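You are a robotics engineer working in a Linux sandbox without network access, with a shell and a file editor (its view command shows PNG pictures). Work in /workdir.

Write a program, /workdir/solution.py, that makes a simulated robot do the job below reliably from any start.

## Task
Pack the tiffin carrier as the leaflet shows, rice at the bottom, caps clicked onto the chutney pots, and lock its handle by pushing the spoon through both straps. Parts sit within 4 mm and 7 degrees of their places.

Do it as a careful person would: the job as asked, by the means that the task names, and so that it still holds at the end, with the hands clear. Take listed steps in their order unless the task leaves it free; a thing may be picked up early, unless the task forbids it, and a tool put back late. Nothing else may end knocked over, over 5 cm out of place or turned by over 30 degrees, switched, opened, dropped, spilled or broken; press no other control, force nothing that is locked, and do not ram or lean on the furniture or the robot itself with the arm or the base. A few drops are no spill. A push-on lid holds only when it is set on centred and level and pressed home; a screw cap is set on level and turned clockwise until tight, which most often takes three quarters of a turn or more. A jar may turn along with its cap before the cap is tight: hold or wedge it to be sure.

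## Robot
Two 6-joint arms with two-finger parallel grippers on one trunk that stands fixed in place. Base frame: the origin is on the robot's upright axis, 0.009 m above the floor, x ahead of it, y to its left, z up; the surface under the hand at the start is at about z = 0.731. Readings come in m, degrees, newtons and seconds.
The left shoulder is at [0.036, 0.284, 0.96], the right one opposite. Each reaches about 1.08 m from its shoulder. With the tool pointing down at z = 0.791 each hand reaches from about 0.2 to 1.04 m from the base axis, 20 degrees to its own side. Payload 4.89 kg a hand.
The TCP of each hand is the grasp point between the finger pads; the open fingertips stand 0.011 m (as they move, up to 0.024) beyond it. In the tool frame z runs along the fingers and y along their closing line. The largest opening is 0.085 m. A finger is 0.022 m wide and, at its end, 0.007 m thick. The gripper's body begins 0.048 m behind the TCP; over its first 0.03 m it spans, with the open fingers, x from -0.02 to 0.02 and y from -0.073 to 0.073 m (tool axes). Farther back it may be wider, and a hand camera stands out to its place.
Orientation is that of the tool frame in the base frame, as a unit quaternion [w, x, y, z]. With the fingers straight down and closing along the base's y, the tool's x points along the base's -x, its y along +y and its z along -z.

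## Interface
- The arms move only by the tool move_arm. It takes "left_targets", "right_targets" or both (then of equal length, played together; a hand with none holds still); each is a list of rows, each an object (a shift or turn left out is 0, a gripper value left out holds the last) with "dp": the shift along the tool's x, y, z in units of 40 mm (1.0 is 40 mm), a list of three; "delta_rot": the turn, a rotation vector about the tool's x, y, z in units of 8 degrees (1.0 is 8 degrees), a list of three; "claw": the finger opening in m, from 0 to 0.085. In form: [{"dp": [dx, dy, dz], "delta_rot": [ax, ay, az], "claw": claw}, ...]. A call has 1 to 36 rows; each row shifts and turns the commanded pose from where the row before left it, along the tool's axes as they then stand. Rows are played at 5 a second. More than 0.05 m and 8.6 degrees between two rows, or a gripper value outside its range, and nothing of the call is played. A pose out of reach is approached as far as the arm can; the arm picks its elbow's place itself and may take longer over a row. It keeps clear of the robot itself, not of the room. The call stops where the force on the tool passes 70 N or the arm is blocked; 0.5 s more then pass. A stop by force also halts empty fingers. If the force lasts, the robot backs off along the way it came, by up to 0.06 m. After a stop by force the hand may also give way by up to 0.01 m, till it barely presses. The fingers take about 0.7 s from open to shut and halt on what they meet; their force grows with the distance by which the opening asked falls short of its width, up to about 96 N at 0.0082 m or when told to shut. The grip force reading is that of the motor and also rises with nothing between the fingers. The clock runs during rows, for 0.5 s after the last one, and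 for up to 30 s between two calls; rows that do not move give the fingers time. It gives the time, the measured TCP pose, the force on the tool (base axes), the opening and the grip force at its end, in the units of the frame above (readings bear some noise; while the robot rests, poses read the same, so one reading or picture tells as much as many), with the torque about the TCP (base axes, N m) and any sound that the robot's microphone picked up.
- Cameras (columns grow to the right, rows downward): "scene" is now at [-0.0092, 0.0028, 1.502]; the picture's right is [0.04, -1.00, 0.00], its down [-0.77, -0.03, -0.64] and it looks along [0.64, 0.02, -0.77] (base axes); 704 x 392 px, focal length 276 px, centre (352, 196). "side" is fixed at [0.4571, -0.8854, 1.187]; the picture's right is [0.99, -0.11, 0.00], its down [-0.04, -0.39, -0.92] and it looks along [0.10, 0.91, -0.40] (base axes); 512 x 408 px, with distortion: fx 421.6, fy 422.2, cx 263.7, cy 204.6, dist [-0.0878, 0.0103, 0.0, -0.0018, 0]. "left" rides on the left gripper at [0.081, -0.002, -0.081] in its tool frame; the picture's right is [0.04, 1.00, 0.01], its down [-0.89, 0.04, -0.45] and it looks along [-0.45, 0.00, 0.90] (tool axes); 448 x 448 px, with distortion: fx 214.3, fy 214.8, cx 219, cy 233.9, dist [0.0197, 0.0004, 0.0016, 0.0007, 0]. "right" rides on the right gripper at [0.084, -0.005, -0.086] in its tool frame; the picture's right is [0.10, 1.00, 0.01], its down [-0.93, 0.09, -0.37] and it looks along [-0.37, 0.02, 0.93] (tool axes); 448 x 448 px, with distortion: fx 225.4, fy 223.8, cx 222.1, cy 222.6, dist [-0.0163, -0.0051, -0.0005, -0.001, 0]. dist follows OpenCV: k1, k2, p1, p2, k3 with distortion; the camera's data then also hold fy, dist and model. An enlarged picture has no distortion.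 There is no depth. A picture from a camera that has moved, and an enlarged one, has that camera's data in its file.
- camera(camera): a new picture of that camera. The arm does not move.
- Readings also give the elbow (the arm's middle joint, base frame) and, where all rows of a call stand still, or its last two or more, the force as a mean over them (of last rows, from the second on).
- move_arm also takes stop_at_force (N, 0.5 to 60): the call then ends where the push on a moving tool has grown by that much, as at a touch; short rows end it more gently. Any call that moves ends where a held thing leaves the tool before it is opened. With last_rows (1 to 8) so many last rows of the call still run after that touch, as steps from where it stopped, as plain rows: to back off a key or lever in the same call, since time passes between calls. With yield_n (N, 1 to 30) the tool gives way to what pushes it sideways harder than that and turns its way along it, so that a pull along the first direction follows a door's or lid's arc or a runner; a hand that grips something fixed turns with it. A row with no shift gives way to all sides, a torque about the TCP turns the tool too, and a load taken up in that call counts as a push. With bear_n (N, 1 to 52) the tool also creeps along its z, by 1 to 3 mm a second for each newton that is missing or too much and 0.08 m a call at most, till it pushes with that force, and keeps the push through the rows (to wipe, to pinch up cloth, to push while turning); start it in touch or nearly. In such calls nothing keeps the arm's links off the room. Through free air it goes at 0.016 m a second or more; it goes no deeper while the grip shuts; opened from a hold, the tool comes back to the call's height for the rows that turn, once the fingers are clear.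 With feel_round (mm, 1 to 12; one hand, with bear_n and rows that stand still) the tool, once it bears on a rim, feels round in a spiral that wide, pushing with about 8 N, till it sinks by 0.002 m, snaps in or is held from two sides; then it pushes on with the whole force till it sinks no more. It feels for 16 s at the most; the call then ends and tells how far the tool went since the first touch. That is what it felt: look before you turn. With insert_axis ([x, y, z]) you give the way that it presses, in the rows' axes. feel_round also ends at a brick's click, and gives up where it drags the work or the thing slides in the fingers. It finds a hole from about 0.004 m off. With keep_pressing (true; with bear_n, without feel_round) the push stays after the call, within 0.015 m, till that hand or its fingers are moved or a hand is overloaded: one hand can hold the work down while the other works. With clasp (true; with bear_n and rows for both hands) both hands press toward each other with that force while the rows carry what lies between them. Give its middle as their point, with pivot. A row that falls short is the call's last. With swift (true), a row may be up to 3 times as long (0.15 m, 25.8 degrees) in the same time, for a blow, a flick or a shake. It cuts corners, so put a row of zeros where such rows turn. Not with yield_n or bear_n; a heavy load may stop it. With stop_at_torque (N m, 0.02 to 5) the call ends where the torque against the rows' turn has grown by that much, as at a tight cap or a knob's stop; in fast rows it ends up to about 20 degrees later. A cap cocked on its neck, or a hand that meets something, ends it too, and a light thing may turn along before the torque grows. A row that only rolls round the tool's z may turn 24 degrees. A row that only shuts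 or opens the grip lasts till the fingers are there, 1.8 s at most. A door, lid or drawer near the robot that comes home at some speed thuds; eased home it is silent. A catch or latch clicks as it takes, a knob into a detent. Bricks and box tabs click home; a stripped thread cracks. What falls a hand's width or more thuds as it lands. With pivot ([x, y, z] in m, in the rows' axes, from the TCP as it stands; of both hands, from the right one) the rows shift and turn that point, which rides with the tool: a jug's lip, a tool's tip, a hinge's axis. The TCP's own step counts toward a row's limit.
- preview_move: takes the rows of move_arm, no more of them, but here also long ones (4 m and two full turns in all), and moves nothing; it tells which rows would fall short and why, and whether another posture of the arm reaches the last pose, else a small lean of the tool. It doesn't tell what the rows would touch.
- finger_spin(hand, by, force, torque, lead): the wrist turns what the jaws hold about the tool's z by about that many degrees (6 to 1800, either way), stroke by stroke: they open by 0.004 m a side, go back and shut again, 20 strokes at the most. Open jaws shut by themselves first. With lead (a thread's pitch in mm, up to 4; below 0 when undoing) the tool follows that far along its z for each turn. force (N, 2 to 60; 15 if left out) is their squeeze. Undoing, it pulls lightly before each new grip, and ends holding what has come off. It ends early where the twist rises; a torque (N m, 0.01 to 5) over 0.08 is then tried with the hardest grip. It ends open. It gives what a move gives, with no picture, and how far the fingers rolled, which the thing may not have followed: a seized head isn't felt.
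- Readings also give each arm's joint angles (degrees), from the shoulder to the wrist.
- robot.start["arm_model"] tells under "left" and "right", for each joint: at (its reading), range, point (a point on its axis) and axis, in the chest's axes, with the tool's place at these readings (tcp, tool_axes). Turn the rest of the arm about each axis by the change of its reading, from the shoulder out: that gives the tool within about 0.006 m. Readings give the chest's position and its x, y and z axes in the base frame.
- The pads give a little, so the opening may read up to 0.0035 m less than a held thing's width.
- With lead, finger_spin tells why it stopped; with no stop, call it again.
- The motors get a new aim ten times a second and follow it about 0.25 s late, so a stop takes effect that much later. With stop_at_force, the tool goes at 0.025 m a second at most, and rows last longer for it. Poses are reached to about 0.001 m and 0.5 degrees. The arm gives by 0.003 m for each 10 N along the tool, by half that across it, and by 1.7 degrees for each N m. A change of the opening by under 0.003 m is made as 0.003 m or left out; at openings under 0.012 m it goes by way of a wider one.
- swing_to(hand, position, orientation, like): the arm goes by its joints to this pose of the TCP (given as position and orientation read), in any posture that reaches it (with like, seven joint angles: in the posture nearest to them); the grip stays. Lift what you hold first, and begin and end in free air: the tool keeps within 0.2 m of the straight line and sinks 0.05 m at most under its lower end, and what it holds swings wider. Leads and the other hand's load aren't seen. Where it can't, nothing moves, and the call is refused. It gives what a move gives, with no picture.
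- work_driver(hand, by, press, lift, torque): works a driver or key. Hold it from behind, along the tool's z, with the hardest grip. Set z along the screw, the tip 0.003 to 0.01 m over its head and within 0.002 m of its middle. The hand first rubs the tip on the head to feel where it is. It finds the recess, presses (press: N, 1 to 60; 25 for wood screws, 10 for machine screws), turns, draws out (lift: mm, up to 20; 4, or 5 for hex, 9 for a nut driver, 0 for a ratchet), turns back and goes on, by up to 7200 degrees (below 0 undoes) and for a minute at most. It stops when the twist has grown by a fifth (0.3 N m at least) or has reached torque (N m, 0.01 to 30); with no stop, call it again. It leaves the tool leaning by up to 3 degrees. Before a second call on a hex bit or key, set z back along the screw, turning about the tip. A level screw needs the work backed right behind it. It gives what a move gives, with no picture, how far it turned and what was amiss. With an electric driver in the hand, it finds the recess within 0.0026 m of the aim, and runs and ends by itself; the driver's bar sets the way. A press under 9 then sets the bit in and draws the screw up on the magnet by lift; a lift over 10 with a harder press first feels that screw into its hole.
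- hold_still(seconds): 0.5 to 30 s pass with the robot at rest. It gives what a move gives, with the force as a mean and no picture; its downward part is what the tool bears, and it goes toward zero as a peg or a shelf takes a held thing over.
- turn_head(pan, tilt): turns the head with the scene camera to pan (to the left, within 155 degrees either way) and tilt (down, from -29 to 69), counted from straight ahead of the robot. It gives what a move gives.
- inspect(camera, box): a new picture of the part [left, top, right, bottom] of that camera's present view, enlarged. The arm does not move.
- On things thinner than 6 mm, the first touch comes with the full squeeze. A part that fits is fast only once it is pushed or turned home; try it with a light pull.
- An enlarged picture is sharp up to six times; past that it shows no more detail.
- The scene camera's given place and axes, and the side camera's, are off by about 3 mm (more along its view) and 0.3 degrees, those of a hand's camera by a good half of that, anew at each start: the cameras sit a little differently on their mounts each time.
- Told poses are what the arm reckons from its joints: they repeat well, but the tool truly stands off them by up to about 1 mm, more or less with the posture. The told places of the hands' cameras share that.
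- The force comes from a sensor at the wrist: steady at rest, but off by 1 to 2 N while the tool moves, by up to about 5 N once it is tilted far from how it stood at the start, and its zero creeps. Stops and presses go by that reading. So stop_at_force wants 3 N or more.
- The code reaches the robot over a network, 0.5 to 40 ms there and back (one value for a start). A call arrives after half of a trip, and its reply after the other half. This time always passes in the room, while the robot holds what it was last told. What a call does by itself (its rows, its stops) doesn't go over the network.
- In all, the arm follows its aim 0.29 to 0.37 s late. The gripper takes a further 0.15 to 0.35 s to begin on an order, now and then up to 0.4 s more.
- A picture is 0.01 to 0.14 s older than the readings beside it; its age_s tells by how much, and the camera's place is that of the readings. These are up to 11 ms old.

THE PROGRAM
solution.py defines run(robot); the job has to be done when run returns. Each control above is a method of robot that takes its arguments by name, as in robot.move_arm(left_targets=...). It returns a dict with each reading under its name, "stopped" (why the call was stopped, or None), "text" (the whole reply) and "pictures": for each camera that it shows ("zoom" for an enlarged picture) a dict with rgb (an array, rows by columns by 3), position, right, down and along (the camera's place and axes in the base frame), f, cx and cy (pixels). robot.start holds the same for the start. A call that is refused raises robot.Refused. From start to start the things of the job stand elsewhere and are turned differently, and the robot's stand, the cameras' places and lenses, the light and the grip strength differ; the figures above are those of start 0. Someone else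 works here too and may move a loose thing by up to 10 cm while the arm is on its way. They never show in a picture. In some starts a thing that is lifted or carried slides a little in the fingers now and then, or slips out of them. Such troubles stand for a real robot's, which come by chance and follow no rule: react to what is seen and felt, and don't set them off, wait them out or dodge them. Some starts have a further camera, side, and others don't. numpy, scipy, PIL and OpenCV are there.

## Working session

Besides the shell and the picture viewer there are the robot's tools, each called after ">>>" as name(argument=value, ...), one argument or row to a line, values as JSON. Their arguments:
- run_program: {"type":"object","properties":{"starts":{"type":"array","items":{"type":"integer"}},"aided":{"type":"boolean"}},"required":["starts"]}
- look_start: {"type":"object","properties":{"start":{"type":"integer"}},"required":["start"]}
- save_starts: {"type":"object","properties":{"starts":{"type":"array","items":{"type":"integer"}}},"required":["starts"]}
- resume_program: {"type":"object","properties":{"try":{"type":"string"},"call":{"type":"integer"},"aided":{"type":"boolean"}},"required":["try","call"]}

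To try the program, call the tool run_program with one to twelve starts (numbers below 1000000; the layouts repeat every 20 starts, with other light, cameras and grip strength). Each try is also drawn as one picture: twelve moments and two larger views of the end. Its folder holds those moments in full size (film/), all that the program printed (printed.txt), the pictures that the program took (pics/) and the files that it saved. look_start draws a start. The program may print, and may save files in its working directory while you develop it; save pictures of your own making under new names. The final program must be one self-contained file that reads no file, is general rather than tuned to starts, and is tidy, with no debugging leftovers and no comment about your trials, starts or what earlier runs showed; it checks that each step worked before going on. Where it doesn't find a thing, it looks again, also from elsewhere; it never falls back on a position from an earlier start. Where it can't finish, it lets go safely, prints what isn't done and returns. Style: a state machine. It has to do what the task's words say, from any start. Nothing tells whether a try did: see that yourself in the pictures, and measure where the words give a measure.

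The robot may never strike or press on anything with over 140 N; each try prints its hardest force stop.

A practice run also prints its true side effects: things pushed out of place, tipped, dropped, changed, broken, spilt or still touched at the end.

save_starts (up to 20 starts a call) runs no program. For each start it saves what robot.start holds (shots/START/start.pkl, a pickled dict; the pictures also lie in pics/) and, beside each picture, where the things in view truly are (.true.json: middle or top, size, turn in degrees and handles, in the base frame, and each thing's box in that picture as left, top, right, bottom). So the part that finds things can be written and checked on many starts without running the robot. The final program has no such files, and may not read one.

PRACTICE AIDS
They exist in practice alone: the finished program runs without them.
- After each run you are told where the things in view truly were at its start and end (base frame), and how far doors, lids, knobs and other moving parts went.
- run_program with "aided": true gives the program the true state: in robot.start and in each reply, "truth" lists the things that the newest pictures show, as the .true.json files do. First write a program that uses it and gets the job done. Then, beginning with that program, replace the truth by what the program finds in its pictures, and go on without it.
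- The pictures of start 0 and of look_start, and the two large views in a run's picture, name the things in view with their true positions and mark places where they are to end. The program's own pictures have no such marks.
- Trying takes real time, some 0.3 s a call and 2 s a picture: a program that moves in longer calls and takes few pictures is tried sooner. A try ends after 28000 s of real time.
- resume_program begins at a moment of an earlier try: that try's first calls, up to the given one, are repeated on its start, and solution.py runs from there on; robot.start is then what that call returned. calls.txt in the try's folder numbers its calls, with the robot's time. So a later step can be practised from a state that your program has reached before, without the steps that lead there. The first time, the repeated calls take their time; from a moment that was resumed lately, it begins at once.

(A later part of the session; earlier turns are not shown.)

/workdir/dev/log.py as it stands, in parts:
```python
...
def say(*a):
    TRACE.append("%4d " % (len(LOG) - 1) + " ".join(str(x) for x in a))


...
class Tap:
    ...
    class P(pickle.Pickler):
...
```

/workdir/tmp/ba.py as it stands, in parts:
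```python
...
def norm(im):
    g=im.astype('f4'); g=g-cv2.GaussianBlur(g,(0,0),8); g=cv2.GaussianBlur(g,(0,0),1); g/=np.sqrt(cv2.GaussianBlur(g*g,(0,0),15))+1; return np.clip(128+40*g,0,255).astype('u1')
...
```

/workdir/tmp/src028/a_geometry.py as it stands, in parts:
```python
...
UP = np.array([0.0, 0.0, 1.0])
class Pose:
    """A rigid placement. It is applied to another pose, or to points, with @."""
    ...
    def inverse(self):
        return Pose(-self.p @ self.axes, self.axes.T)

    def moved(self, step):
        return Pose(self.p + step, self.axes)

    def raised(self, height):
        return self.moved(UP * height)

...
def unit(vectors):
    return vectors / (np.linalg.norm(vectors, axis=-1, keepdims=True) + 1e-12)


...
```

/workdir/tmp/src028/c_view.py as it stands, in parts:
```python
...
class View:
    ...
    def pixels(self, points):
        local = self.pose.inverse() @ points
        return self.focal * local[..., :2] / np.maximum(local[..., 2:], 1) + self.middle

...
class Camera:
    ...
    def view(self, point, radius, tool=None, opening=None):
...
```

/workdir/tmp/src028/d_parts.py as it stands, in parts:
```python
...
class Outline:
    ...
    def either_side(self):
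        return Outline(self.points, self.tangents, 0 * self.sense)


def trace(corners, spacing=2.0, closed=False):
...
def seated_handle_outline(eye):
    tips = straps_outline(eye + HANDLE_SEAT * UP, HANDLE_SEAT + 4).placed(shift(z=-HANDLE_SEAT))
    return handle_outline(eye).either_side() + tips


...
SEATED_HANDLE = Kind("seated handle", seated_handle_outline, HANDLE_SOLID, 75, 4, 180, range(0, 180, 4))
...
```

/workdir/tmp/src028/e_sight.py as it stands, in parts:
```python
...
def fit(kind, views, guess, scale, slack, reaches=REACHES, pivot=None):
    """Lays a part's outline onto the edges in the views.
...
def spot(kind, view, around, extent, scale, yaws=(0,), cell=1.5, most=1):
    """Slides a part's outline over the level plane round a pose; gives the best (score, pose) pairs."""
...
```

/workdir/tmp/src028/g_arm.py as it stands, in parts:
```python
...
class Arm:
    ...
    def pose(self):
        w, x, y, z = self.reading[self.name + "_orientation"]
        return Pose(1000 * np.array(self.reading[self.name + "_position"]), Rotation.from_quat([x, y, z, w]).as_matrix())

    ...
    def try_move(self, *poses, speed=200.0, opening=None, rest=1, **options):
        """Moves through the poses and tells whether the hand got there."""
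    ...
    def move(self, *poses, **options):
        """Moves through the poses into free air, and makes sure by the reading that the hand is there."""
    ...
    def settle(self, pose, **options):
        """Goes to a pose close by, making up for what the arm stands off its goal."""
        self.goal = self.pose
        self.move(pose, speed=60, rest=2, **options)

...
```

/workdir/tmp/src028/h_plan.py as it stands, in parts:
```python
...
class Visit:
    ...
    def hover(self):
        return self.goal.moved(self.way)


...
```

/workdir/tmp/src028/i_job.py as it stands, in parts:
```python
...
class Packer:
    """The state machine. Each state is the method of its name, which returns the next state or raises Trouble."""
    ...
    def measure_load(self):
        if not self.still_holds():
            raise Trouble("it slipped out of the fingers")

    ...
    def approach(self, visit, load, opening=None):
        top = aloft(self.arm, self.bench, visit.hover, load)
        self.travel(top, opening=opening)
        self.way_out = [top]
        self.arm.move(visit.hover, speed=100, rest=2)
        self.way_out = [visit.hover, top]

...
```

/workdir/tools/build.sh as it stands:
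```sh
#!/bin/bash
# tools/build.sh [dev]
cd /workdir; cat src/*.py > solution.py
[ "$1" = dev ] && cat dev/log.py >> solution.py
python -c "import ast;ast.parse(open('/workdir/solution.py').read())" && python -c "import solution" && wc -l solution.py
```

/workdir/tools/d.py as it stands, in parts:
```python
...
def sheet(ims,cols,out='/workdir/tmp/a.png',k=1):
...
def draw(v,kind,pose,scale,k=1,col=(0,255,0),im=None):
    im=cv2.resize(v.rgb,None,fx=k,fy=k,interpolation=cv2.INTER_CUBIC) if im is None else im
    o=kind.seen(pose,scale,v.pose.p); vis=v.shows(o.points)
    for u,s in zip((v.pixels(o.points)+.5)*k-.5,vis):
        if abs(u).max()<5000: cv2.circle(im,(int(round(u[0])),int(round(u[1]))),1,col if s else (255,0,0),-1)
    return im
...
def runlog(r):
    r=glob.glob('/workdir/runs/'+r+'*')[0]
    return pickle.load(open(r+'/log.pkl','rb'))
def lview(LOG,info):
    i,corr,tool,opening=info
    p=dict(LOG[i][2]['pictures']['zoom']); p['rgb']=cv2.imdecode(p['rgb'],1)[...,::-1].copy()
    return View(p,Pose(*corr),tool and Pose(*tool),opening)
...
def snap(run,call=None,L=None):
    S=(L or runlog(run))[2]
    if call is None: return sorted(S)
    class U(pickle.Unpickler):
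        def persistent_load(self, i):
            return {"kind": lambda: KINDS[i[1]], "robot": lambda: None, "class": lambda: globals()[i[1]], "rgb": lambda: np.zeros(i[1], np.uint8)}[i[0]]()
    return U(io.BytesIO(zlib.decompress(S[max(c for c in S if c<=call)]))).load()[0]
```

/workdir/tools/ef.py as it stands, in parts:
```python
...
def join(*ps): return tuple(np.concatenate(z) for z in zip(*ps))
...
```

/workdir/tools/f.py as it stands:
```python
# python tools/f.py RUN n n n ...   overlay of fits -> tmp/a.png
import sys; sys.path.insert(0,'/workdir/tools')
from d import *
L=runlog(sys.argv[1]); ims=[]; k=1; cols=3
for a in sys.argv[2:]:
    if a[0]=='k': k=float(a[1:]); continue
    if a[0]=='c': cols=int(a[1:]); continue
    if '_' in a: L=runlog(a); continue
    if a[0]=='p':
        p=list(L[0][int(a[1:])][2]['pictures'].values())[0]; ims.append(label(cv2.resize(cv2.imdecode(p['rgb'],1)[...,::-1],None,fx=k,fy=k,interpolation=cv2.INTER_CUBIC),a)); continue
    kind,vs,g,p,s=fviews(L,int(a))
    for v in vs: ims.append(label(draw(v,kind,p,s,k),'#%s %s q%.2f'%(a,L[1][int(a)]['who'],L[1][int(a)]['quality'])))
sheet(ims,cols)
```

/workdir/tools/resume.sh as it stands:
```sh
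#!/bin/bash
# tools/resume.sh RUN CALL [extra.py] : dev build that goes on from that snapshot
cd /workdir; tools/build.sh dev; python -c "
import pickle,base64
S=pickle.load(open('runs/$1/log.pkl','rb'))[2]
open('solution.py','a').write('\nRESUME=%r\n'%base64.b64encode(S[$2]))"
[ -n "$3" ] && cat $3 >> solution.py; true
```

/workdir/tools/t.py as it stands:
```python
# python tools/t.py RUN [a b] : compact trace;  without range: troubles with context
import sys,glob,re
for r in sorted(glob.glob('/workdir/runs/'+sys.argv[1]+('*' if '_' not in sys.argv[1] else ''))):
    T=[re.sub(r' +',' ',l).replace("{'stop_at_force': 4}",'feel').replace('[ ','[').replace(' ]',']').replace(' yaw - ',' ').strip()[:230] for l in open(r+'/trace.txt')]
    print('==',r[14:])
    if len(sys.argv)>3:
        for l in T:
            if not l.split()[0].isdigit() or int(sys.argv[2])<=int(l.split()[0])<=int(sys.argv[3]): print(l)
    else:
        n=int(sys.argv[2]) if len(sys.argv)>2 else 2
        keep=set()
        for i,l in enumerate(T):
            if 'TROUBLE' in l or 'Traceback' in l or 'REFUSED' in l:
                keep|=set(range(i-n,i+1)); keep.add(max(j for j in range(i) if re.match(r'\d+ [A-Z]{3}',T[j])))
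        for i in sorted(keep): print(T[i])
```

View /workdir/tmp/a.png

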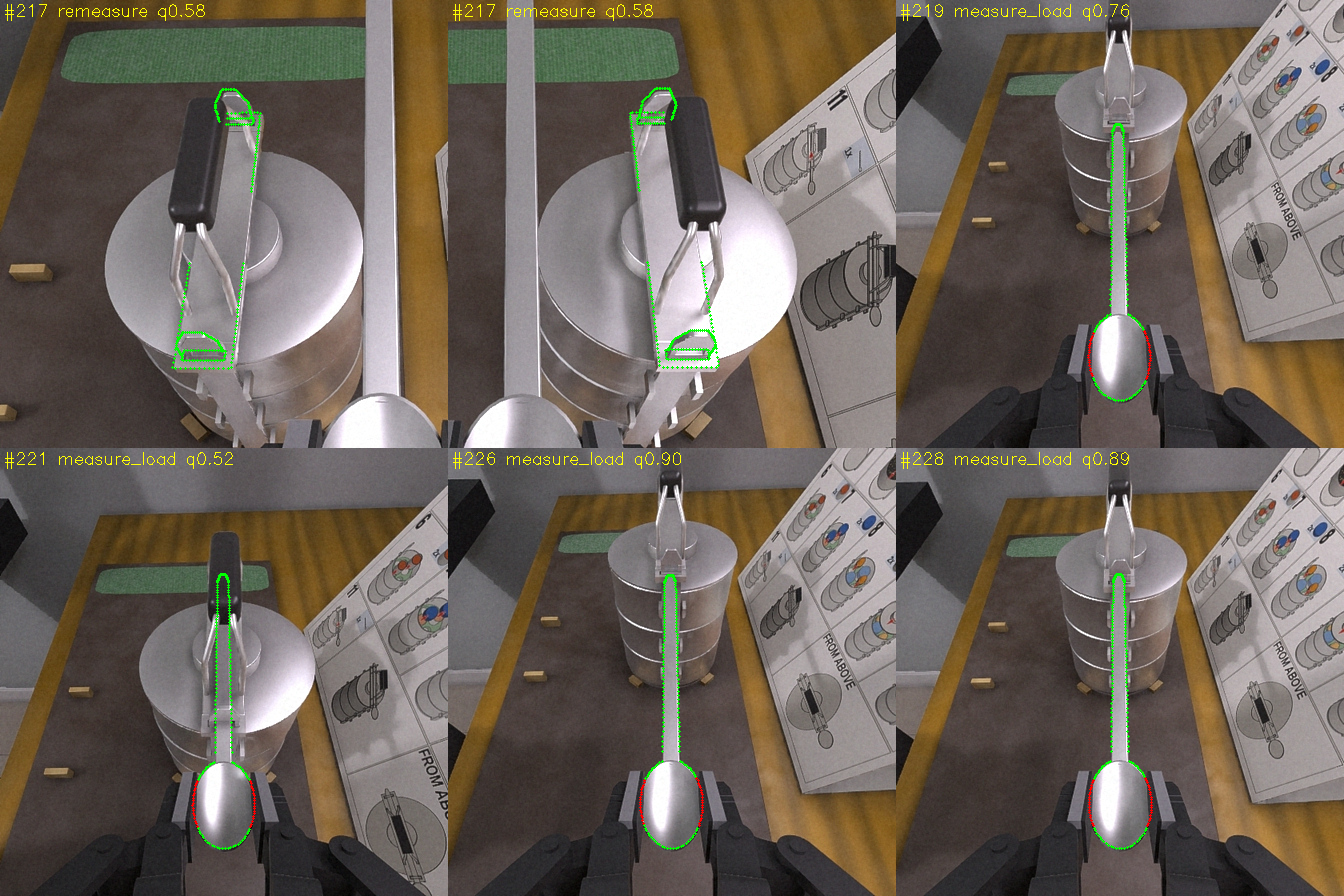

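```bash
cd /workdir && for r in runs/028_*; do echo $r $(grep -h "calibrate" $r/trace.txt | grep -v remeasure | sed -E 's/.*calibrate (\w+) q (\S+) \[[^]]* ([0-9.]+) *\] d.*tilt [0-9.]+ (s [0-9.]+)?.*/\1 \2 z\3 \4/' | tr '\n' ' ') $(grep -h "check handle" $r/trace.txt | tail -1 | sed -E 's/.*check handle//; s/d \[[^]]*\]//; s/tilt.*err/err/'); done | cut -c1-220; python tools/t.py 028_start26 617 690 | cut -c1-210 | grep -E "feel|TROUBLE|seated|stop|claw" | head -24
```

```text
runs/028_start20 tin 0.75 z742. s 0.9894 tin 0.73 z741.6 s 0.9998 frame 0.71 z743.6 q 0.60 [696.3 28.9 889.4] yaw 93.1 err [ 0.3 -2.1 -3.1] yaw 0.1 tilt* 0
runs/028_start21 tin 0.74 z758.4 s 1.0494 tin 0.91 z758.1 s 1.0422 frame 0.64 z758.4 q 0.66 [626.1 17. 917.9] yaw 91.8 err [0.1 1. 2.4] yaw -0.2 tilt* 0
runs/028_start22 tin 0.93 z744.6 s 0.9983 tin 0.73 z744.3 s 1.0014 frame 0.80 z745.5 q 0.66 [632.3 -30.8 895.1] yaw 85.7 err [-0.7 0.2 0.6] yaw -0.3 tilt* 0
runs/028_start23 tin 0.93 z749.1 s 1.0145 tin 0.94 z748.8 s 1.0167 frame 0.80 z750. q 0.63 [646.4 32. 901.9] yaw 95.9 err [ 0.4 1. -0.1] yaw -0.1 tilt* 0
runs/028_start24 tin 0.92 z752.7 s 1.0290 tin 0.75 z752.8 s 1.0353 frame 0.70 z754.4 q 0.59 [697.6 3. 907.8] yaw 84.4 err [-0.4 -0. 0.3] yaw 0.4 tilt* 0
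runs/028_start25 tin 0.90 z746.4 s 1.0264 tin 0.90 z746.5 s 1.0246 frame 0.67 z748. q 0.75 [652.6 -38.5 901.2] yaw 85.0 err [ 0.6 -1.5 0.2] yaw -0.0 tilt* 0
runs/028_start26 tin 0.91 z756.9 s 1.0299 tin 0.92 z756.4 s 1.0336 frame 0.82 z757.6 q 0.68 [709.9 26.3 913.1] yaw 88.9 err [-0.1 0.3 1.6] yaw -0.1 tilt* 0
runs/028_start27 tin 0.88 z746.4 s 1.0667 tin 0.77 z746.2 s 1.0704 frame 0.81 z747.6 q 0.66 [680.5 -25.2 907.6] yaw 91.6 err [-0.5 -0.2 0.1] yaw -0.4 tilt* 0
runs/028_start28 tin 0.74 z756. s 1.0118 tin 0.93 z755.9 s 1.0137 frame 0.85 z757.1 q 0.72 [604.5 111.4 909.4] yaw 97.6 err [-0.5 0.4 1.4] yaw 0.6 tilt* 0
runs/028_start29 tin 0.92 z750.8 s 1.0708 tin 0.81 z750.1 s 1.0727 frame 0.76 z751.8
runs/028_start43 tin 0.94 z749.3 s 1.0169 tin 0.93 z749.4 s 1.0120 frame 0.78 z750.5 q 0.68 [645.3 29.8 902.8] yaw 96.0 err [ 0.3 -0.2 0.8] yaw 0.0 tilt* 0
runs/028_start44 tin 0.92 z752.6 s 1.0305 tin 0.78 z752.8 s 1.0306 frame 0.73 z754.3 q 0.67 [696.5 3.7 908.1] yaw 84.1 err [-0.5 -0.3 0.6] yaw 0.1 tilt* 0
627 r feel [518.4 -63.7 784.3] F [1.1, 4.4, 0.1] w 39.6 g 0.1
628 r claw 30.8 [518.4 -63.7 784.3] F [1.2, 3.8, 0.0] w 30.5 g 0.0
629 r claw 0.5 [518.4 -63.8 784.4] F [1.0, 3.9, 0.2] w 28.3 g 69.8
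630 r {'stop_at_force': 5} [518.2 -63.6 808.8] F [1.0, 4.3, -0.2] w 0.0 g 45.7 stopped in row 6 (right hand): the held thing left the tool; the commanded pose is now the measured one
630 !! TROUBLE the right arm was stopped on its way
632 r claw 39.5 [518.3 -63.6 809.] F [1.1, 4.5, -0.4] w 40.1 g 0.1
643 r feel [518.5 -70.1 783.4] F [1.0, 4.5, 0.2] w 40.1 g 0.0
644 r claw 30.6 [518.5 -70.1 783.4] F [1.2, 4.5, 0.6] w 30.7 g 0.1
645 r claw 0.3 [518.5 -70.2 783.5] F [1.4, 4.3, 0.8] w 28.1 g 69.7
646 r {'stop_at_force': 5} [518.2 -69.4 827.1] F [1.2, 4.2, -0.7] w 28.1 g 69.7
652 #225 remeasure seated handle q 0.69 [710. 25.1 913.1] d [0.1 -1.3 -0.1] yaw 89.1 tilt 0.0
662 r feel [707.7 -95.6 932.5] F [1.0, 4.1, -0.9] w 28.1 g 70.0 TOUCH
663 r feel [707.7 -95.6 932.4] F [1.1, 3.4, -0.3] w 28.1 g 69.7 TOUCH
665 !! TROUBLE it has turned in the fingers
672 #230 remeasure seated handle q 0.67 [710.3 27. 913.] d [0.3 2. -0.] yaw 88.9 tilt 0.0
682 r feel [707.9 -81.3 931.3] F [0.8, 4.2, -0.4] w 28.1 g 70.1
683 r claw 39.5 [707.9 -81.4 932.1] F [1.1, 4.1, -0.1] w 40.1 g 0.0
```

```bash
cd /workdir && python tools/t.py 028_start43 2 | cut -c1-230 | head -50; python tools/t.py 028_start20 2 | cut -c1-200 | tail -24
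```

```text
== 028_start43
333 TAKE pot 2 left
342 #114 measure_load pot q 0.99 [405.6 358.1 795.] d [-0.2 -0.5 0.2] yaw 0.1 tilt 0.3 | err [-0.3 0.1 0.5] tilt* 0
343 l [406.3 358.3 977.] F [-0.6, 0.5, -0.7] w 41.0 g 0.0 stopped in row 7 (left hand): the held thing left the tool; the commanded pose is now the measured one ['heard: thud']
343 !! TROUBLE the left arm did not get where it was sent
607 TAKE spoon right
614 r claw 0.0 [466.5 -76.7 776.7] F [-0.8, -3.1, -5.1] w 28.1 g 29.4
615 r {'stop_at_force': 5} [466.7 -76.9 821.7] F [-0.6, -2.4, -5.7] w 0.0 g 21.4 stopped in row 11 (right hand): the held thing left the tool; the commanded pose is now the measured one
615 !! TROUBLE the right arm was stopped on its way
638 PLACE spoon
706 r feel [659.6 -88.5 927.5] F [-0.9, -4.0, -7.4] w 29.3 g 29.9 TOUCH
707 r feel [659.5 -88.5 927.5] F [-1.2, -3.6, -6.1] w 29.3 g 29.8 TOUCH
708 !! TROUBLE it doesn't go into its place
716 PLACE spoon
765 r feel [655.9 -88.2 924.8] F [0.5, -3.4, -5.7] w 29.3 g 29.6 TOUCH
767 #249 measure_load spoon q 0.59 [647.6 -5.7 886.9] d [0.2 -3.3 -18.5] yaw -83.0 tilt 14.8 | err [0.5 -2. -21.2] yaw 0.0 tilt* 5
767 !! TROUBLE it has turned in the fingers
771 PLACE spoon
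777 r feel [492. -86.6 775.4] F [-0.3, -3.0, -5.5] w 29.3 g 30.2 TOUCH
778 r claw 39.0 [492. -86.5 775.6] F [-0.2, -3.4, -5.1] w 39.1 g 0.0
780 !! TROUBLE it was set aside for a better grip
780 LOOK spoon right
784 #253 remeasure spoon q 0.10 [456.9 -4.2 790.7] d [-0.3 0.1 0.9] yaw -78.1 tilt 0.0 | err [-5.1 -2.2 30.7] yaw -7.1 tilt* 0
784 #254 look spoon q 0.10 [456.9 -4.2 790.7] d [-4.8 -1.8 25.3] yaw -78.1 tilt 0.0 | err [-5.1 -2.2 30.7] yaw -7.1 tilt* 0
784 !! TROUBLE it isn't where it was last seen
795 TAKE spoon right
804 #258 measure_load spoon q 0.94 [461.7 -0.7 806.1] d [-0.7 1.3 -0.5] yaw -70.5 tilt 0.4 | err [0.7 1.3 1.1] yaw -0.5 tilt* 0
805 r [491. -86.2 1002.3] F [-0.1, -2.7, -5.4] w 0.0 g 21.6 stopped in row 9 (right hand): the held thing left the tool; the commanded pose is now the measured one ['heard: thud']
805 !! TROUBLE the right arm did not get where it was sent
808 LOOK spoon right
812 #260 remeasure spoon q 0.77 [504.8 -26.4 748.3] d [-0.4 0.6 -0.5] yaw -54.1 tilt 0.0 | err [-0.2 -0.4 -0.7] yaw -0.1 tilt* 1
812 #261 look spoon q 0.83 [504.6 -26.2 749.] d [-0.4 0.1 -1.5] yaw -54.3 tilt 1.9 | err [-0.4 -0.1 -0.] yaw -0.3 tilt* 1
812 !! TROUBLE it isn't where it was last seen
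831 PLACE spoon
899 r feel [660.1 -88.8 930.5] F [-0.2, -4.9, -7.0] w 29.3 g 29.9 TOUCH
900 r feel [659.8 -88.6 930.6] F [-1.3, -4.4, -6.8] w 29.3 g 29.6 TOUCH
901 !! TROUBLE it doesn't go into its place
909 PLACE spoon
977 r feel [660.3 -88.7 930.3] F [-1.4, -5.5, -7.1] w 29.3 g 30.5 TOUCH
978 r feel [660.2 -88.7 930.2] F [-0.2, -4.3, -5.7] w 29.3 g 29.5 TOUCH
979 !! TROUBLE it doesn't go into its place
983 PLACE spoon
990 r feel [536. -109.3 775.3] F [0.3, -3.5, -3.2] w 29.3 g 29.8 TOUCH
991 r claw 39.0 [536. -109.3 775.4] F [0.1, -3.6, -4.4] w 39.5 g 0.1
993 !! TROUBLE it was set aside for a better grip
993 LOOK spoon right
997 #300 remeasure spoon q 0.17 [480.5 -38.1 747.8] d [-1.5 2.4 -0.8] yaw -50.0 tilt 0.0 | err [-22.5 -11.1 -1.2] yaw 19.0 tilt* 1
997 #301 look spoon q 0.17 [480.5 -38.1 747.8] d [-24.6 -11.7 -3.3] yaw -50.0 tilt 0.0 | err [-22.5 -11.1 -1.2] yaw 19.0 tilt* 1
997 !! TROUBLE it isn't where it was last seen
726 CHECK spoon
730 #239 remeasure spoon q 0.32 [691.9 7.5 886.3] d [0.6 1.6 0.2] yaw -87.5 tilt 0.0 | err [-3.1 7.5 -7.7] yaw 0.5 tilt* 0
730 #240 check spoon q 0.28 [697.5 15.2 894.2] d [0.5 -0.5 -0.] yaw -88.7 tilt 0.0 | err [2.5 15.2 0.2] yaw -0.7 tilt* 0
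730 !! TROUBLE it isn't to be seen in its place
749 PLACE spoon
815 r feel [707.5 -227.3 908.1] F [-1.1, -7.5, -5.2] w 28.8 g 26.7 TOUCH
816 r feel [707.5 -227.3 908.1] F [-1.2, -7.1, -5.2] w 28.8 g 26.8 TOUCH
817 !! TROUBLE it doesn't go into its place
821 PLACE spoon
827 r feel [556.5 -236.8 764.6] F [-0.8, -6.3, -4.5] w 28.8 g 26.1 TOUCH
828 r claw 38.4 [556.5 -236.8 764.5] F [-0.7, -5.6, -4.3] w 38.7 g 0.1
830 !! TROUBLE it was set aside for a better grip
830 LOOK spoon right
834 #264 remeasure spoon q 0.35 [553.1 -148.6 741.7] d [0.3 -1.1 2.4] yaw 92.1 tilt 0.0 | err [0.1 -1.6 0.7] yaw 0.1 tilt* 1
834 #265 look spoon q 0.35 [553.1 -148.6 741.7] d [0.3 -6.1 -2.] yaw 92.1 tilt 0.0 | err [0.1 -1.6 0.7] yaw 0.1 tilt* 1
834 !! TROUBLE it isn't where it was last seen
860 PLACE spoon
877 r feel [706.4 -220.8 920.7] F [-0.5, -5.3, -3.6] w 6.4 g 1.8 TOUCH
879 #275 measure_load spoon q 0.33 [704.8 -137.2 896.7] d [0.9 0. 0.6] yaw -88.4 tilt 0.4 | err [-7.2 20.7 155.7] yaw -6.4 tilt* 1
879 !! TROUBLE it slipped out of the fingers
883 LOOK spoon right
887 #279 remeasure spoon q 0.67 [711.8 -159.8 742.] d [-0. -0. -0.] yaw -82.1 tilt 0.0 | err [-0.2 -1.8 1.] yaw -0.1 tilt* 1
887 #280 look spoon q 0.84 [711.7 -158.9 742.2] d [-0.6 1.2 -1.4] yaw -82.2 tilt 1.3 | err [-0.3 -0.9 1.2] yaw -0.2 tilt* 1
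887 !! TROUBLE it isn't where it was last seen
```

```bash
cd /workdir && cat > exp/e29.py <<'EOF'


def place(self):
    arm, s = self.arm, self.bench.scale
    v = self.visit; back = unit(v.way); across = unit(np.cross(UP, back))
    self.approach(v, self.load)
    tip = self.held @ (s * np.array([-99, 0, 4]))
    def servo(pose, n=3):
        for i in range(n):
            arm.settle(pose)
            e = arm.pose @ tip - pose @ tip
            say("servo", i, "tcp %.2f %.2f %.2f" % tuple(arm.pose.p - pose.p), "tip %.2f %.2f %.2f" % tuple(e))
            if np.hypot(e[0], e[2]) < .3: break
    servo(v.hover, 4)
    H = self.packed["handle"].pose
    def pics():
        self.head.view(H.p + back * 60, 150); say("head wide")
        self.head.view(H.p + back * 60, 60); say("head")
        arm.view(arm.pose @ tip, 40); say("hand")
    pics()
    for dx, dz in [(0, z) for z in (-2, 0, 1, 2, 3, 4, 5, 6, 7, 8)] + [(x, 3.5) for x in (-3.5, -2.5, -1.5, 1.5, 2.5, 3.5)]:
        start = v.hover.moved(dx * across + dz * UP)
        servo(start)
        ok = arm.try_move(start.moved(-22 * back), speed=3, stop_at_force=3)
        e = arm.pose @ tip - v.hover @ tip
        say("TRY", dx, dz, ok, "tip lat %.2f along %.1f z %.2f" % (e @ across, -e @ back, e[2]), "T", arm.reading["right_torque"])
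        arm.move(arm.goal.moved(back * (-e @ back)), speed=20)
    servo(v.hover.raised(3.5)); pics()
    self.measure_load()
    arm.try_move(arm.goal.moved(-70 * back), speed=7, stop_at_force=3); pics()
    arm.try_move(arm.goal.moved(-65 * back), speed=7, stop_at_force=3); pics()
    arm.try_move(arm.goal.moved(-25 * back), speed=3, stop_at_force=3); pics()
    self.head.view(H.p - back * 40, 60); say("head")
Packer.place = place
EOF
tools/resume.sh 028_start20 597 exp/e29.py; sed -n 596,599p runs/028_start20/calls.txt | cut -c1-150
```

```text
1778 solution.py
596 1063.4 s inspect
597 1063.6 s inspect
598 1065.6 s move_arm
599 1067.8 s move_arm
```

>>> resume_program(
  try="028_start20",
  call=597,
  aided=true,
)

```text
start 20: the program ran to its end; ended at 1213 s after 107 calls; force stops 0; side effects: tf spoon is still touched; picture: runs/029_start20/film.png
truly, at the start (base frame, m): lemon rice tin middle [0.543, 0.198, 0.765], turned 90.0 degrees; quartered tiffin tin middle [0.547, -0.185, 0.765], turned 28.0 degrees; green lined tiffin tin middle [0.72, 0.209, 0.765], turned 128.0 degrees; small idli middle [0.508, -0.338, 0.753], turned -135.0 degrees; small idli middle [0.495, 0.426, 0.742], turned -145.0 degrees; small idli middle [0.628, 0.367, 0.753], turned -174.0 degrees; small idli middle [0.794, 0.385, 0.745], turned 48.0 degrees; chutney pot middle [0.68, 0.393, 0.756], turned 78.0 degrees; laddu middle [0.62, 0.148, 0.758], turned 24.0 degrees; chutney pot middle [0.681, -0.281, 0.756], turned -163.0 degrees; laddu middle [0.646, -0.071, 0.758], turned -7.0 degrees; tiffin lid middle [0.711, -0.173, 0.751], turned -32.0 degrees; tiffin carrier handle middle [0.578, 0.012, 0.77], turned -68.0 degrees; long locking spoon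 middle [0.511, 0.021, 0.755], turned -88.0 degrees; blue pot cap middle [0.616, -0.292, 0.748], turned 21.0 degrees; blue pot cap middle [0.801, -0.325, 0.744], turned -16.0 degrees
truly, at the end (base frame, m): lemon rice tin middle [0.695, 0.032, 0.769], turned 93.0 degrees; quartered tiffin tin middle [0.696, 0.033, 0.812], turned 93.0 degrees; green lined tiffin tin middle [0.696, 0.032, 0.855], turned 93.0 degrees; small idli middle [0.668, 0.058, 0.804], turned -32.0 degrees; small idli middle [0.721, 0.06, 0.804], turned -177.0 degrees; small idli middle [0.721, 0.008, 0.804], turned -80.0 degrees; small idli middle [0.67, 0.006, 0.804], turned 92.0 degrees; chutney pot middle [0.666, 0.03, 0.849], turned 141.0 degrees; laddu middle [0.699, -0.009, 0.852], turned 11.0 degrees; chutney pot middle [0.729, 0.033, 0.849], turned -115.0 degrees; laddu middle [0.696, 0.071, 0.852], turned 73.0 degrees; tiffin lid middle [0.697, 0.031, 0.883], turned -14.0 degrees; tiffin carrier handle middle [0.696, 0.033, 0.92], turned 93.0 degrees; long locking spoon middle [0.705, -0.135, 0.888], turned -87.0 degrees; blue pot cap middle [0.729, 0.033, 0.862], turned -6.0 degrees; blue pot cap middle [0.666, 0.03, 0.862], turned 17.0 degrees
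Not done: spoon
real 151 s, cpu 2 s, calls 108
```

```bash
cd /workdir && grep -E "TRY|head|hand|Trace|Error" runs/029_start20/trace.txt | cut -c1-130; grep servo runs/029_start20/trace.txt | head -24; python tools/f.py 029_start20 $(grep -E " head| hand" runs/029_start20/trace.txt | head -3 | awk '{print "p"$1}') c2
```

```text
   5 head wide
   6 head
   7 hand
  11 TRY 0 -2 False tip lat -0.78 along 3.9 z -2.15 T [0.85, -0.07, -0.11]
  16 TRY 0 0 False tip lat -0.78 along 4.0 z -0.29 T [0.96, -0.01, -0.05]
  21 TRY 0 1 False tip lat 0.61 along 4.0 z 0.87 T [0.85, -0.06, -0.13]
  26 TRY 0 2 False tip lat 1.00 along 3.9 z 2.15 T [0.98, -0.05, -0.1]
  31 TRY 0 3 False tip lat 0.48 along 3.9 z 2.84 T [0.91, -0.06, -0.11]
  36 TRY 0 4 False tip lat -0.26 along 4.2 z 3.56 T [0.91, -0.04, -0.11]
  41 TRY 0 5 False tip lat 0.97 along 4.2 z 6.10 T [0.88, -0.06, -0.11]
  46 TRY 0 6 False tip lat -0.53 along 4.4 z 6.23 T [0.94, -0.04, -0.12]
  51 TRY 0 7 False tip lat 0.53 along 4.3 z 7.43 T [0.91, 0.01, -0.06]
  56 TRY 0 8 False tip lat 1.04 along 4.6 z 8.70 T [0.93, -0.04, -0.08]
  61 TRY -3.5 3.5 False tip lat -3.63 along 8.2 z 4.75 T [0.94, -0.07, -0.15]
  66 TRY -2.5 3.5 False tip lat -2.01 along 8.1 z 3.76 T [0.94, -0.07, -0.1]
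  71 TRY -1.5 3.5 False tip lat -0.60 along 8.2 z 4.68 T [0.94, -0.06, -0.11]
  76 TRY 1.5 3.5 False tip lat 1.33 along 8.5 z 3.82 T [0.92, -0.04, -0.08]
  81 TRY 2.5 3.5 False tip lat 4.39 along 8.6 z 4.16 T [1.02, -0.06, -0.13]
  86 TRY 3.5 3.5 False tip lat 2.87 along 9.2 z 2.61 T [0.88, -0.07, -0.11]
  91 head wide
  92 head
  93 hand
  96 head wide
  97 head
  98 hand
 100 head wide
 101 head
 102 hand
 104 head wide
 105 head
 106 hand
 107 head
   3 servo 0 tcp 0.01 0.26 -0.25 tip -0.35 0.26 0.11
   4 servo 1 tcp 0.31 -1.24 -0.25 tip -0.02 -1.26 -0.21
   8 servo 0 tcp 0.31 0.26 0.35 tip 0.05 0.24 0.36
   9 servo 1 tcp 0.31 0.26 0.35 tip 0.05 0.24 0.36
  10 servo 2 tcp 0.21 0.46 -0.65 tip -0.05 0.44 -0.64
  13 servo 0 tcp 0.51 -0.04 -0.35 tip 0.25 -0.06 -0.34
  14 servo 1 tcp -0.39 0.06 0.15 tip 0.59 0.09 -0.05
  15 servo 2 tcp -0.39 0.06 0.05 tip -0.98 0.01 -0.19
  18 servo 0 tcp -0.09 0.06 -0.15 tip 0.80 0.13 0.47
  19 servo 1 tcp 0.91 0.16 0.65 tip 0.02 0.13 1.03
  20 servo 2 tcp -0.29 -0.14 -0.25 tip 0.60 -0.07 0.37
  23 servo 0 tcp -0.09 0.16 -0.15 tip -0.54 0.06 -1.34
  24 servo 1 tcp 0.01 -0.64 -0.45 tip -0.77 -0.66 0.06
  25 servo 2 tcp 0.01 0.46 0.55 tip 1.20 0.51 0.55
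  28 servo 0 tcp 0.41 -0.04 0.15 tip 0.47 -0.05 -0.06
  29 servo 1 tcp -0.39 -0.04 0.45 tip -0.33 -0.05 0.24
  30 servo 2 tcp 0.61 0.16 0.25 tip 0.67 0.15 0.04
  33 servo 0 tcp -0.39 -0.14 -0.25 tip -0.21 -0.16 -0.63
  34 servo 1 tcp -0.09 -0.04 -0.25 tip -0.03 0.01 0.72
  35 servo 2 tcp -0.09 0.06 -0.25 tip 0.11 0.02 -0.94
  38 servo 0 tcp -0.09 -0.54 -0.05 tip 0.11 -0.58 -0.74
  39 servo 1 tcp -0.19 0.56 -0.25 tip -0.35 0.60 0.60
  40 servo 2 tcp 1.01 -0.44 -0.35 tip 0.71 -0.42 0.27
  43 servo 0 tcp 0.21 -0.54 0.25 tip -0.18 -0.62 -0.68
```

View /workdir/tmp/a.png

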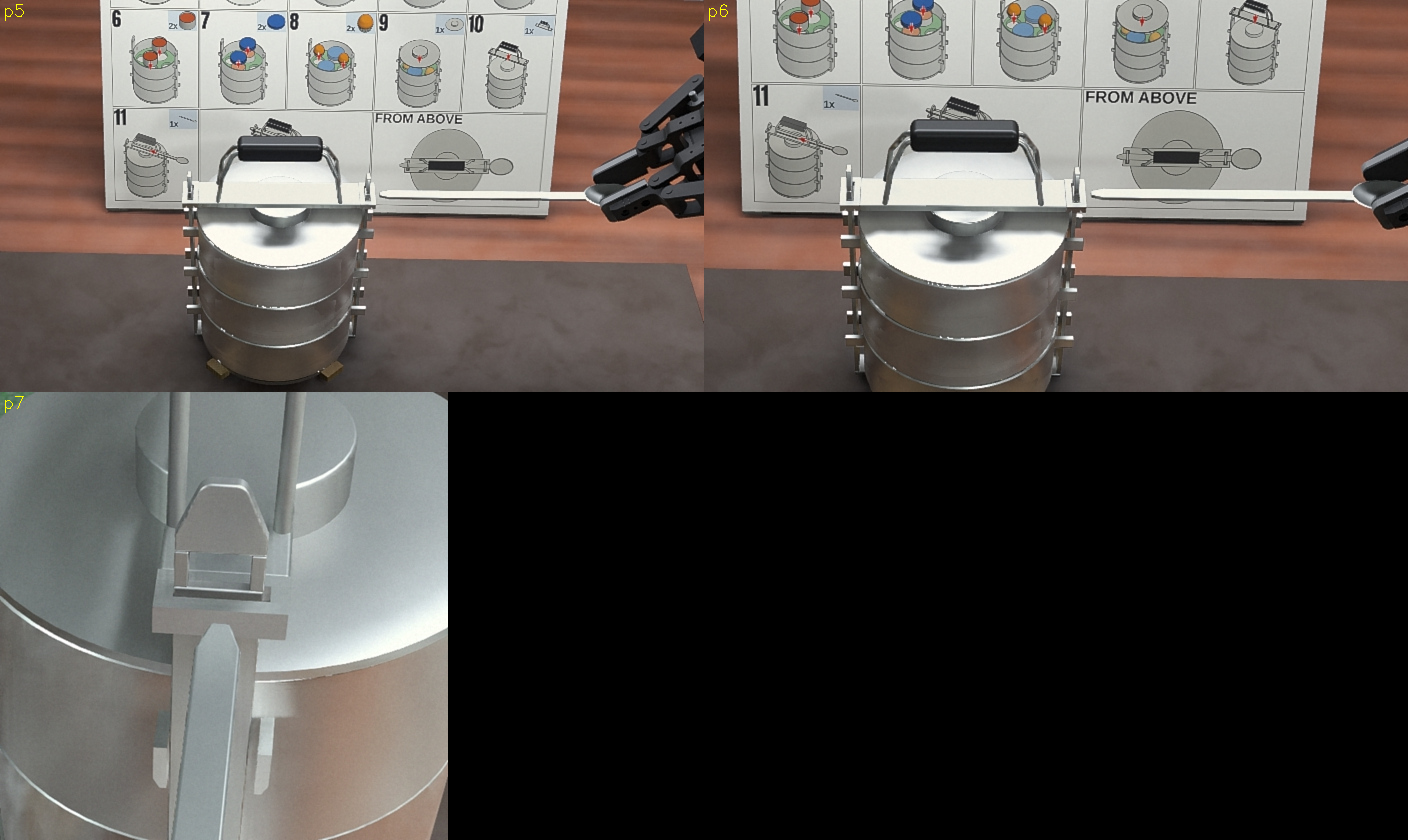

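```bash
cd /workdir && cat > tmp/m4.py <<'EOF'
import sys; sys.path.insert(0,'/workdir/tools')
from d import *
np.set_printoptions(precision=1)
def toolof(rep,h='right'):
    w,x,y,z=rep[h+'_orientation']; return Pose(1000*np.array(rep[h+'_position']),Rotation.from_quat([x,y,z,w]).as_matrix())
for r in sys.argv[1:]:
    L=runlog(r); out=[]; last=None
    for i,(name,kw,rep) in enumerate(L[0]):
        t=[t for t in rep.get('truth') or [] if 'spoon' in t['name']]
        if t and rep.get('pictures') and 'right_grip_force' in rep and rep['right_grip_force']>15 and .026<rep['right_gripper_width']<.031:
            T=toolof(rep); c=T.inverse()@(1000*np.array(t[0]['centre']))
            if last is None or np.linalg.norm(c-last)>1.3: out.append('%d(t%.0f g%.0f):%s tilt%s'%(i,rep['time_s'],rep['right_grip_force'],c,t[0]['tilt'])); last=c
    print(r,' '.join(out[:14]))
EOF
python tmp/m4.py 029_start20 028_start20 028_start43 028_start21 028_start26 028_start23; python - <<'EOF'
import sys; sys.path.insert(0,'/workdir/tools')
from d import *
L=runlog('029_start20'); print(L[0][5][2].keys()); print([t for t in L[0][5][2]['truth'] if 'spoon' in t['name'] or 'handle' in t['name']])
for i in (5,7,91,100,107): print(i,[(t['centre'],t['tilt']) for t in L[0][i][2]['truth'] if 'spoon' in t['name']])
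EOF
```

```text
029_start20 0(t1064 g26):[42.4 -0.2 80.6] tilt0
028_start20 
028_start43 
028_start21 
028_start26 
028_start23 
dict_keys(['stopped', 'text', '4.66 times; it has an f, cx and cy of its own', 'truth', 'pictures'])
[{'name': 'tiffin carrier handle', 'centre': [0.696, 0.031, 0.92], 'size': [0.147, 0.027, 0.055], 'yaw': 93.0, 'tilt': 0, 'foot_top_z': [0.892, 0.947]}, {'name': 'long locking spoon', 'centre': [0.705, -0.145, 0.894], 'size': [0.198, 0.029, 0.006], 'yaw': -87.0, 'tilt': 1, 'foot_top_z': [0.891, 0.897]}]
5 [([0.705, -0.145, 0.894], 1)]
7 [([0.705, -0.144, 0.894], 1)]
91 [([0.705, -0.144, 0.889], 7)]
100 [([0.705, -0.135, 0.888], 7)]
107 [([0.705, -0.135, 0.888], 7)]
```

```bash
cd /workdir && python - <<'EOF'
s=open('tmp/m4.py').read()
s=s.replace("""        if t and rep.get('pictures') and 'right_grip_force' in rep""","""        if 'right_position' in rep: R=rep
        pic=rep.get('pictures'); rep=R
        if t and pic and 'right_grip_force' in rep""")
open('tmp/m4.py','w').write(s)
EOF
python tmp/m4.py 029_start20 028_start20 028_start43 028_start21 028_start26 028_start23 028_start22 028_start24 028_start25 028_start27 028_start28 028_start44 | sed 's/  */ /g'; python - <<'EOF'
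import sys; sys.path.insert(0,'/workdir/tools')
from d import *
L=runlog('029_start20')
ims=[]
for i in (6,92):
    p=L[0][i][2]['pictures']['zoom']; im=cv2.imdecode(p['rgb'],1)[...,::-1]; ims.append(cv2.resize(im[130:260,330:704],None,fx=3,fy=3,interpolation=cv2.INTER_CUBIC))
p=L[0][5][2]['pictures']['zoom']; im=cv2.imdecode(p['rgb'],1)[...,::-1]; ims.append(cv2.resize(im[130:240,520:704],None,fx=5,fy=5,interpolation=cv2.INTER_CUBIC))
sheet(ims,1)
EOF
```

```text
029_start20 0(t1064 g26):[42.4 -0.2 80.6] tilt0 91(t1208 g27):[33.9 -0.2 85.6] tilt7
028_start20 591(t1055 g27):[42.6 0.1 80.1] tilt0 616(t1085 g27):[41.3 0.4 80.1] tilt1 641(t1110 g27):[41. -0. 81.5] tilt1 663(t1152 g27):[43.2 -0.3 79.5] tilt5 684(t1180 g27):[42.3 -0.1 80.3] tilt3 709(t1206 g27):[41. -0. 81.1] tilt2 721(t1237 g27):[43.3 -0. 79.7] tilt4 748(t1287 g27):[42.5 1.3 79.9] tilt0 773(t1314 g27):[41.6 1.2 81. ] tilt1 793(t1335 g27):[40.5 0.9 81.7] tilt1 813(t1355 g26):[39.2 0.8 82.2] tilt1 825(t1370 g27):[37.5 1.2 82.6] tilt1 854(t1422 g27):[50. 0.3 74.9] tilt1 864(t1435 g27):[49.4 -0.2 76.4] tilt0
028_start43 632(t1163 g30):[40.1 -0.4 81.8] tilt5 654(t1210 g30):[41.9 -0.7 80.9] tilt3 664(t1221 g30):[43.4 0.1 79. ] tilt5 674(t1232 g30):[42.2 -0.1 80.2] tilt4 689(t1248 g30):[43.5 0.1 79.3] tilt5 694(t1253 g30):[44.8 -0.4 77.4] tilt6 709(t1269 g30):[43.8 0.1 78.1] tilt5 713(t1277 g30):[39.9 -0.4 81.7] tilt2 727(t1313 g30):[42.2 -0.2 80.5] tilt3 742(t1329 g30):[43.9 -0.8 78.1] tilt5 757(t1345 g30):[43.4 0.1 78.9] tilt4 771(t1361 g30):[40.3 -0.5 80.9] tilt2 804(t1423 g30):[44.6 -1.3 78.1] tilt0 825(t1465 g30):[38.6 -0.3 83.8] tilt1
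028_start21 609(t1038 g72):[46.1 0.4 79.7] tilt0 619(t1052 g73):[42.7 0.6 81.7] tilt2 641(t1097 g73):[43.9 0.4 81.2] tilt5
028_start26 647(t1220 g70):[45.9 0.9 80.1] tilt0 665(t1263 g70):[44.7 0. 79.9] tilt4
028_start23 596(t1084 g95):[43.8 -1.7 79.2] tilt0
028_start22 593(t1062 g78):[45.1 -1.5 79.2] tilt0
028_start24 593(t1077 g33):[44.5 0.5 81. ] tilt0
028_start25 595(t1065 g29):[45.9 -0.5 79.2] tilt0 613(t1108 g28):[43.6 -0.9 80.3] tilt1 623(t1118 g29):[44.7 -0.2 79.5] tilt1 643(t1138 g29):[43.6 -0.1 80.3] tilt1
028_start27 613(t1113 g44):[47.4 0.9 82. ] tilt0 618(t1121 g44):[47.6 0. 82.9] tilt0
028_start28 603(t1105 g82):[44.1 -0.2 78.9] tilt0
028_start44 592(t1056 g53):[45.1 0.3 79.2] tilt0
```

View /workdir/tmp/a.png

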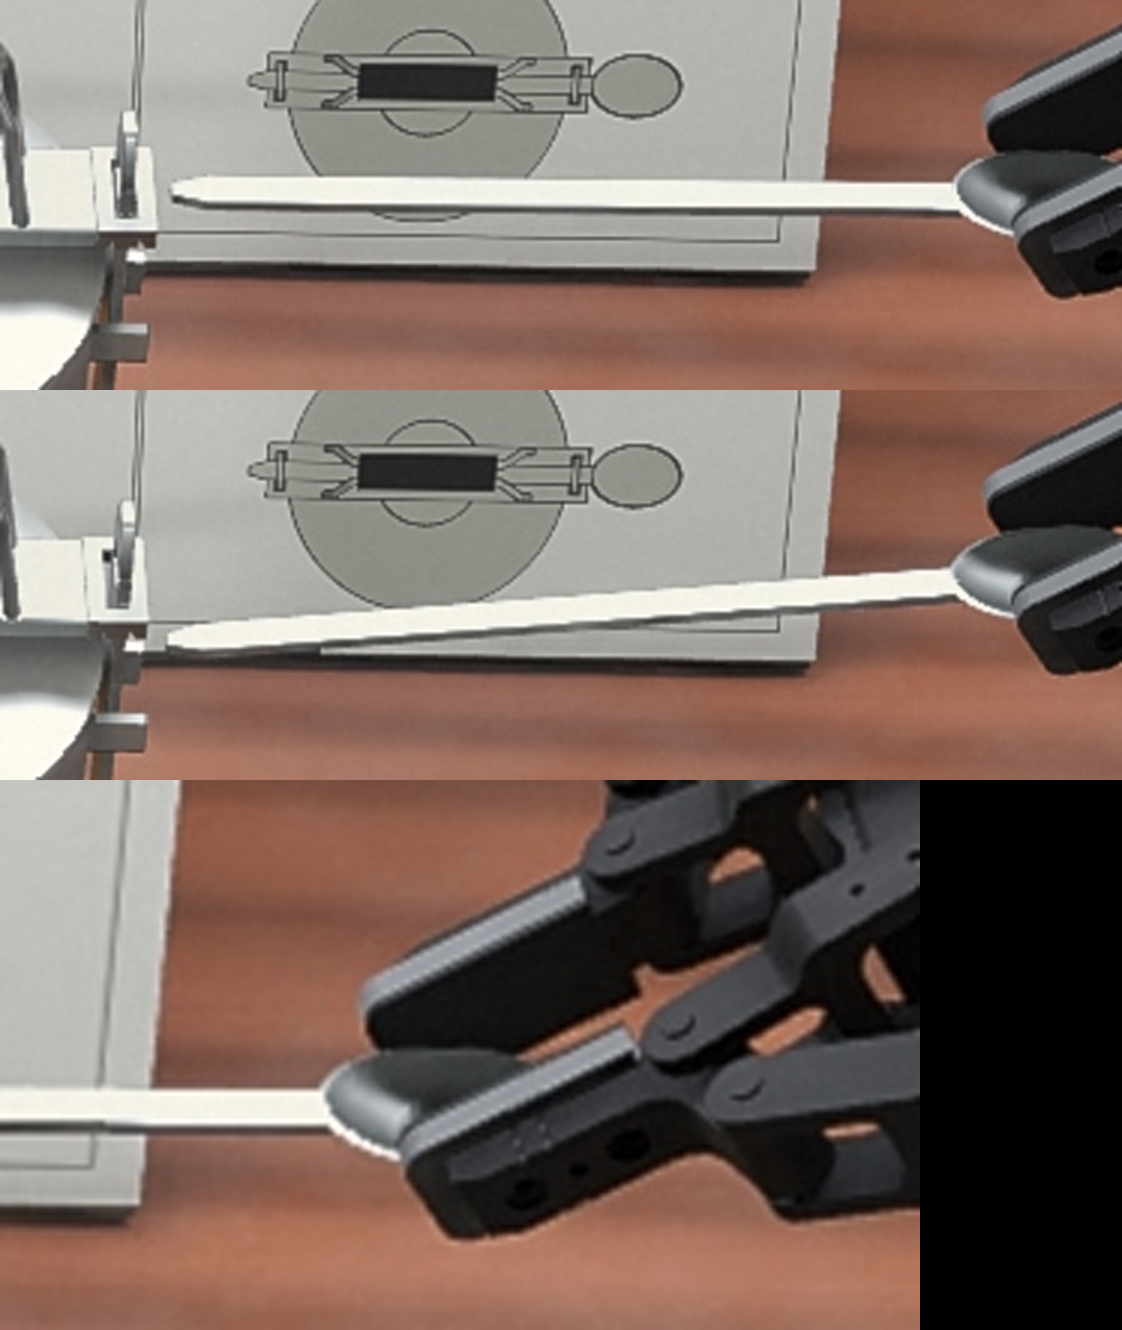

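```bash
cd /workdir && grep -hE " (look|take) spoon" runs/02[78]*/trace.txt | sed -E 's/.*(look|take) spoon q (\S+).*err \[(.*)\].*/\1 \2 \3/' | awk '$2>.6{printf "%s:%s ", substr($1,1,1),$5}'; echo; cat > tmp/m5.py <<'EOF'
import sys; sys.path.insert(0,'/workdir/tools')
from d import *
np.set_printoptions(precision=2)
L=runlog('029_start20'); P=snap('028_start20',597); s=P.bench.scale; H=P.packed['handle'].pose.raised(2.6)
def side(eye):
    y=12.25*np.sign(eye[1])
    return seated_handle_outline(eye)+trace([(-73.6,y,0),(73.6,y,0)],2).either_side()+trace([(-20,y,4),(20,y,4)],2).either_side()
K=replace(SEATED_HANDLE,outline=side)
ims=[]
for i in (5,6):
    v=lview(L[0],(i,((0,0,0),np.eye(3)),None,None))
    for sc,p in spot(K,v,H,(18,18),s,range(-2,3),1.0,3): print(sc,p.p-H.p,p.yaw-H.yaw)
    f=fit(K,[v],spot(K,v,H,(18,18),s,range(-2,3),1.0)[0][1],s,(3,3,0,0,0,1)); print(f.quality,f.pose.p-H.p,f.pose.yaw-H.yaw)
    im=draw(v,K,f.pose,s,4); c=(4*v.pixels(f.pose.p)).astype(int); ims.append(im[c[1]-360:c[1]+120,max(0,c[0]-560):c[0]+760])
sheet(ims[1:],1)
EOF
python tmp/m5.py
```

```text
l:2.9 l:2.7 t:2.1 l:1.6 l:3. t:2.4 l:1.3 l:2.3 l:1.9 l:2. t:1.3 l:34.5 l:3. l:2.4 t:1.8 l:1. l:0.7 t:1.3 l:2.4 l:0.7 l:3.9 l:3.2 t:2.9 l:2.4 t:3.4 l:1.2 l:1.2 l:0.8 t:1.6 l:4.7 l:1.9 t:1.7 l:3.8 l:3.3 t:2.5 l:36.5 l:1.1 l:3.1 l:2.5 t:2.2 l:0.7 l:2.3 l:3.5 t:2.8 l:1.7 l:1.2 t:0.4 l:2.2 l:2.7 l:2.2 t:2.3 l:0.8 t:2. l:7.6 l:2.2 l:2. t:1.9 l:1.9 l:2.7 t:1.5 l:1.8 l:1.7 l:2.1 t:1.8 l:1.2 t:3.4 l:2.4 t:1.8 l:-0. l:1.4 t:2.1 l:1.8 t:1.3 l:2.6 l:2.1 l:3.2 t:2.3 
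0.5676241517066956 [-5. -4.  0.] 0.0
0.3865356147289276 [-6. 16.  0.] 0.0
0.12361893057823181 [18. 18.  0.] -1.9999999999999858
0.700554969930564 [-5.14 -3.69  0.  ] -0.033133321065093924
0.5985820293426514 [-5. -4.  0.] 0.0
0.3921390175819397 [-6. 16.  0.] 0.0
0.12296339124441147 [18. 18.  0.] -1.9999999999999858
0.7584148350399891 [-5.08 -3.75  0.  ] -0.04976839167960634
```

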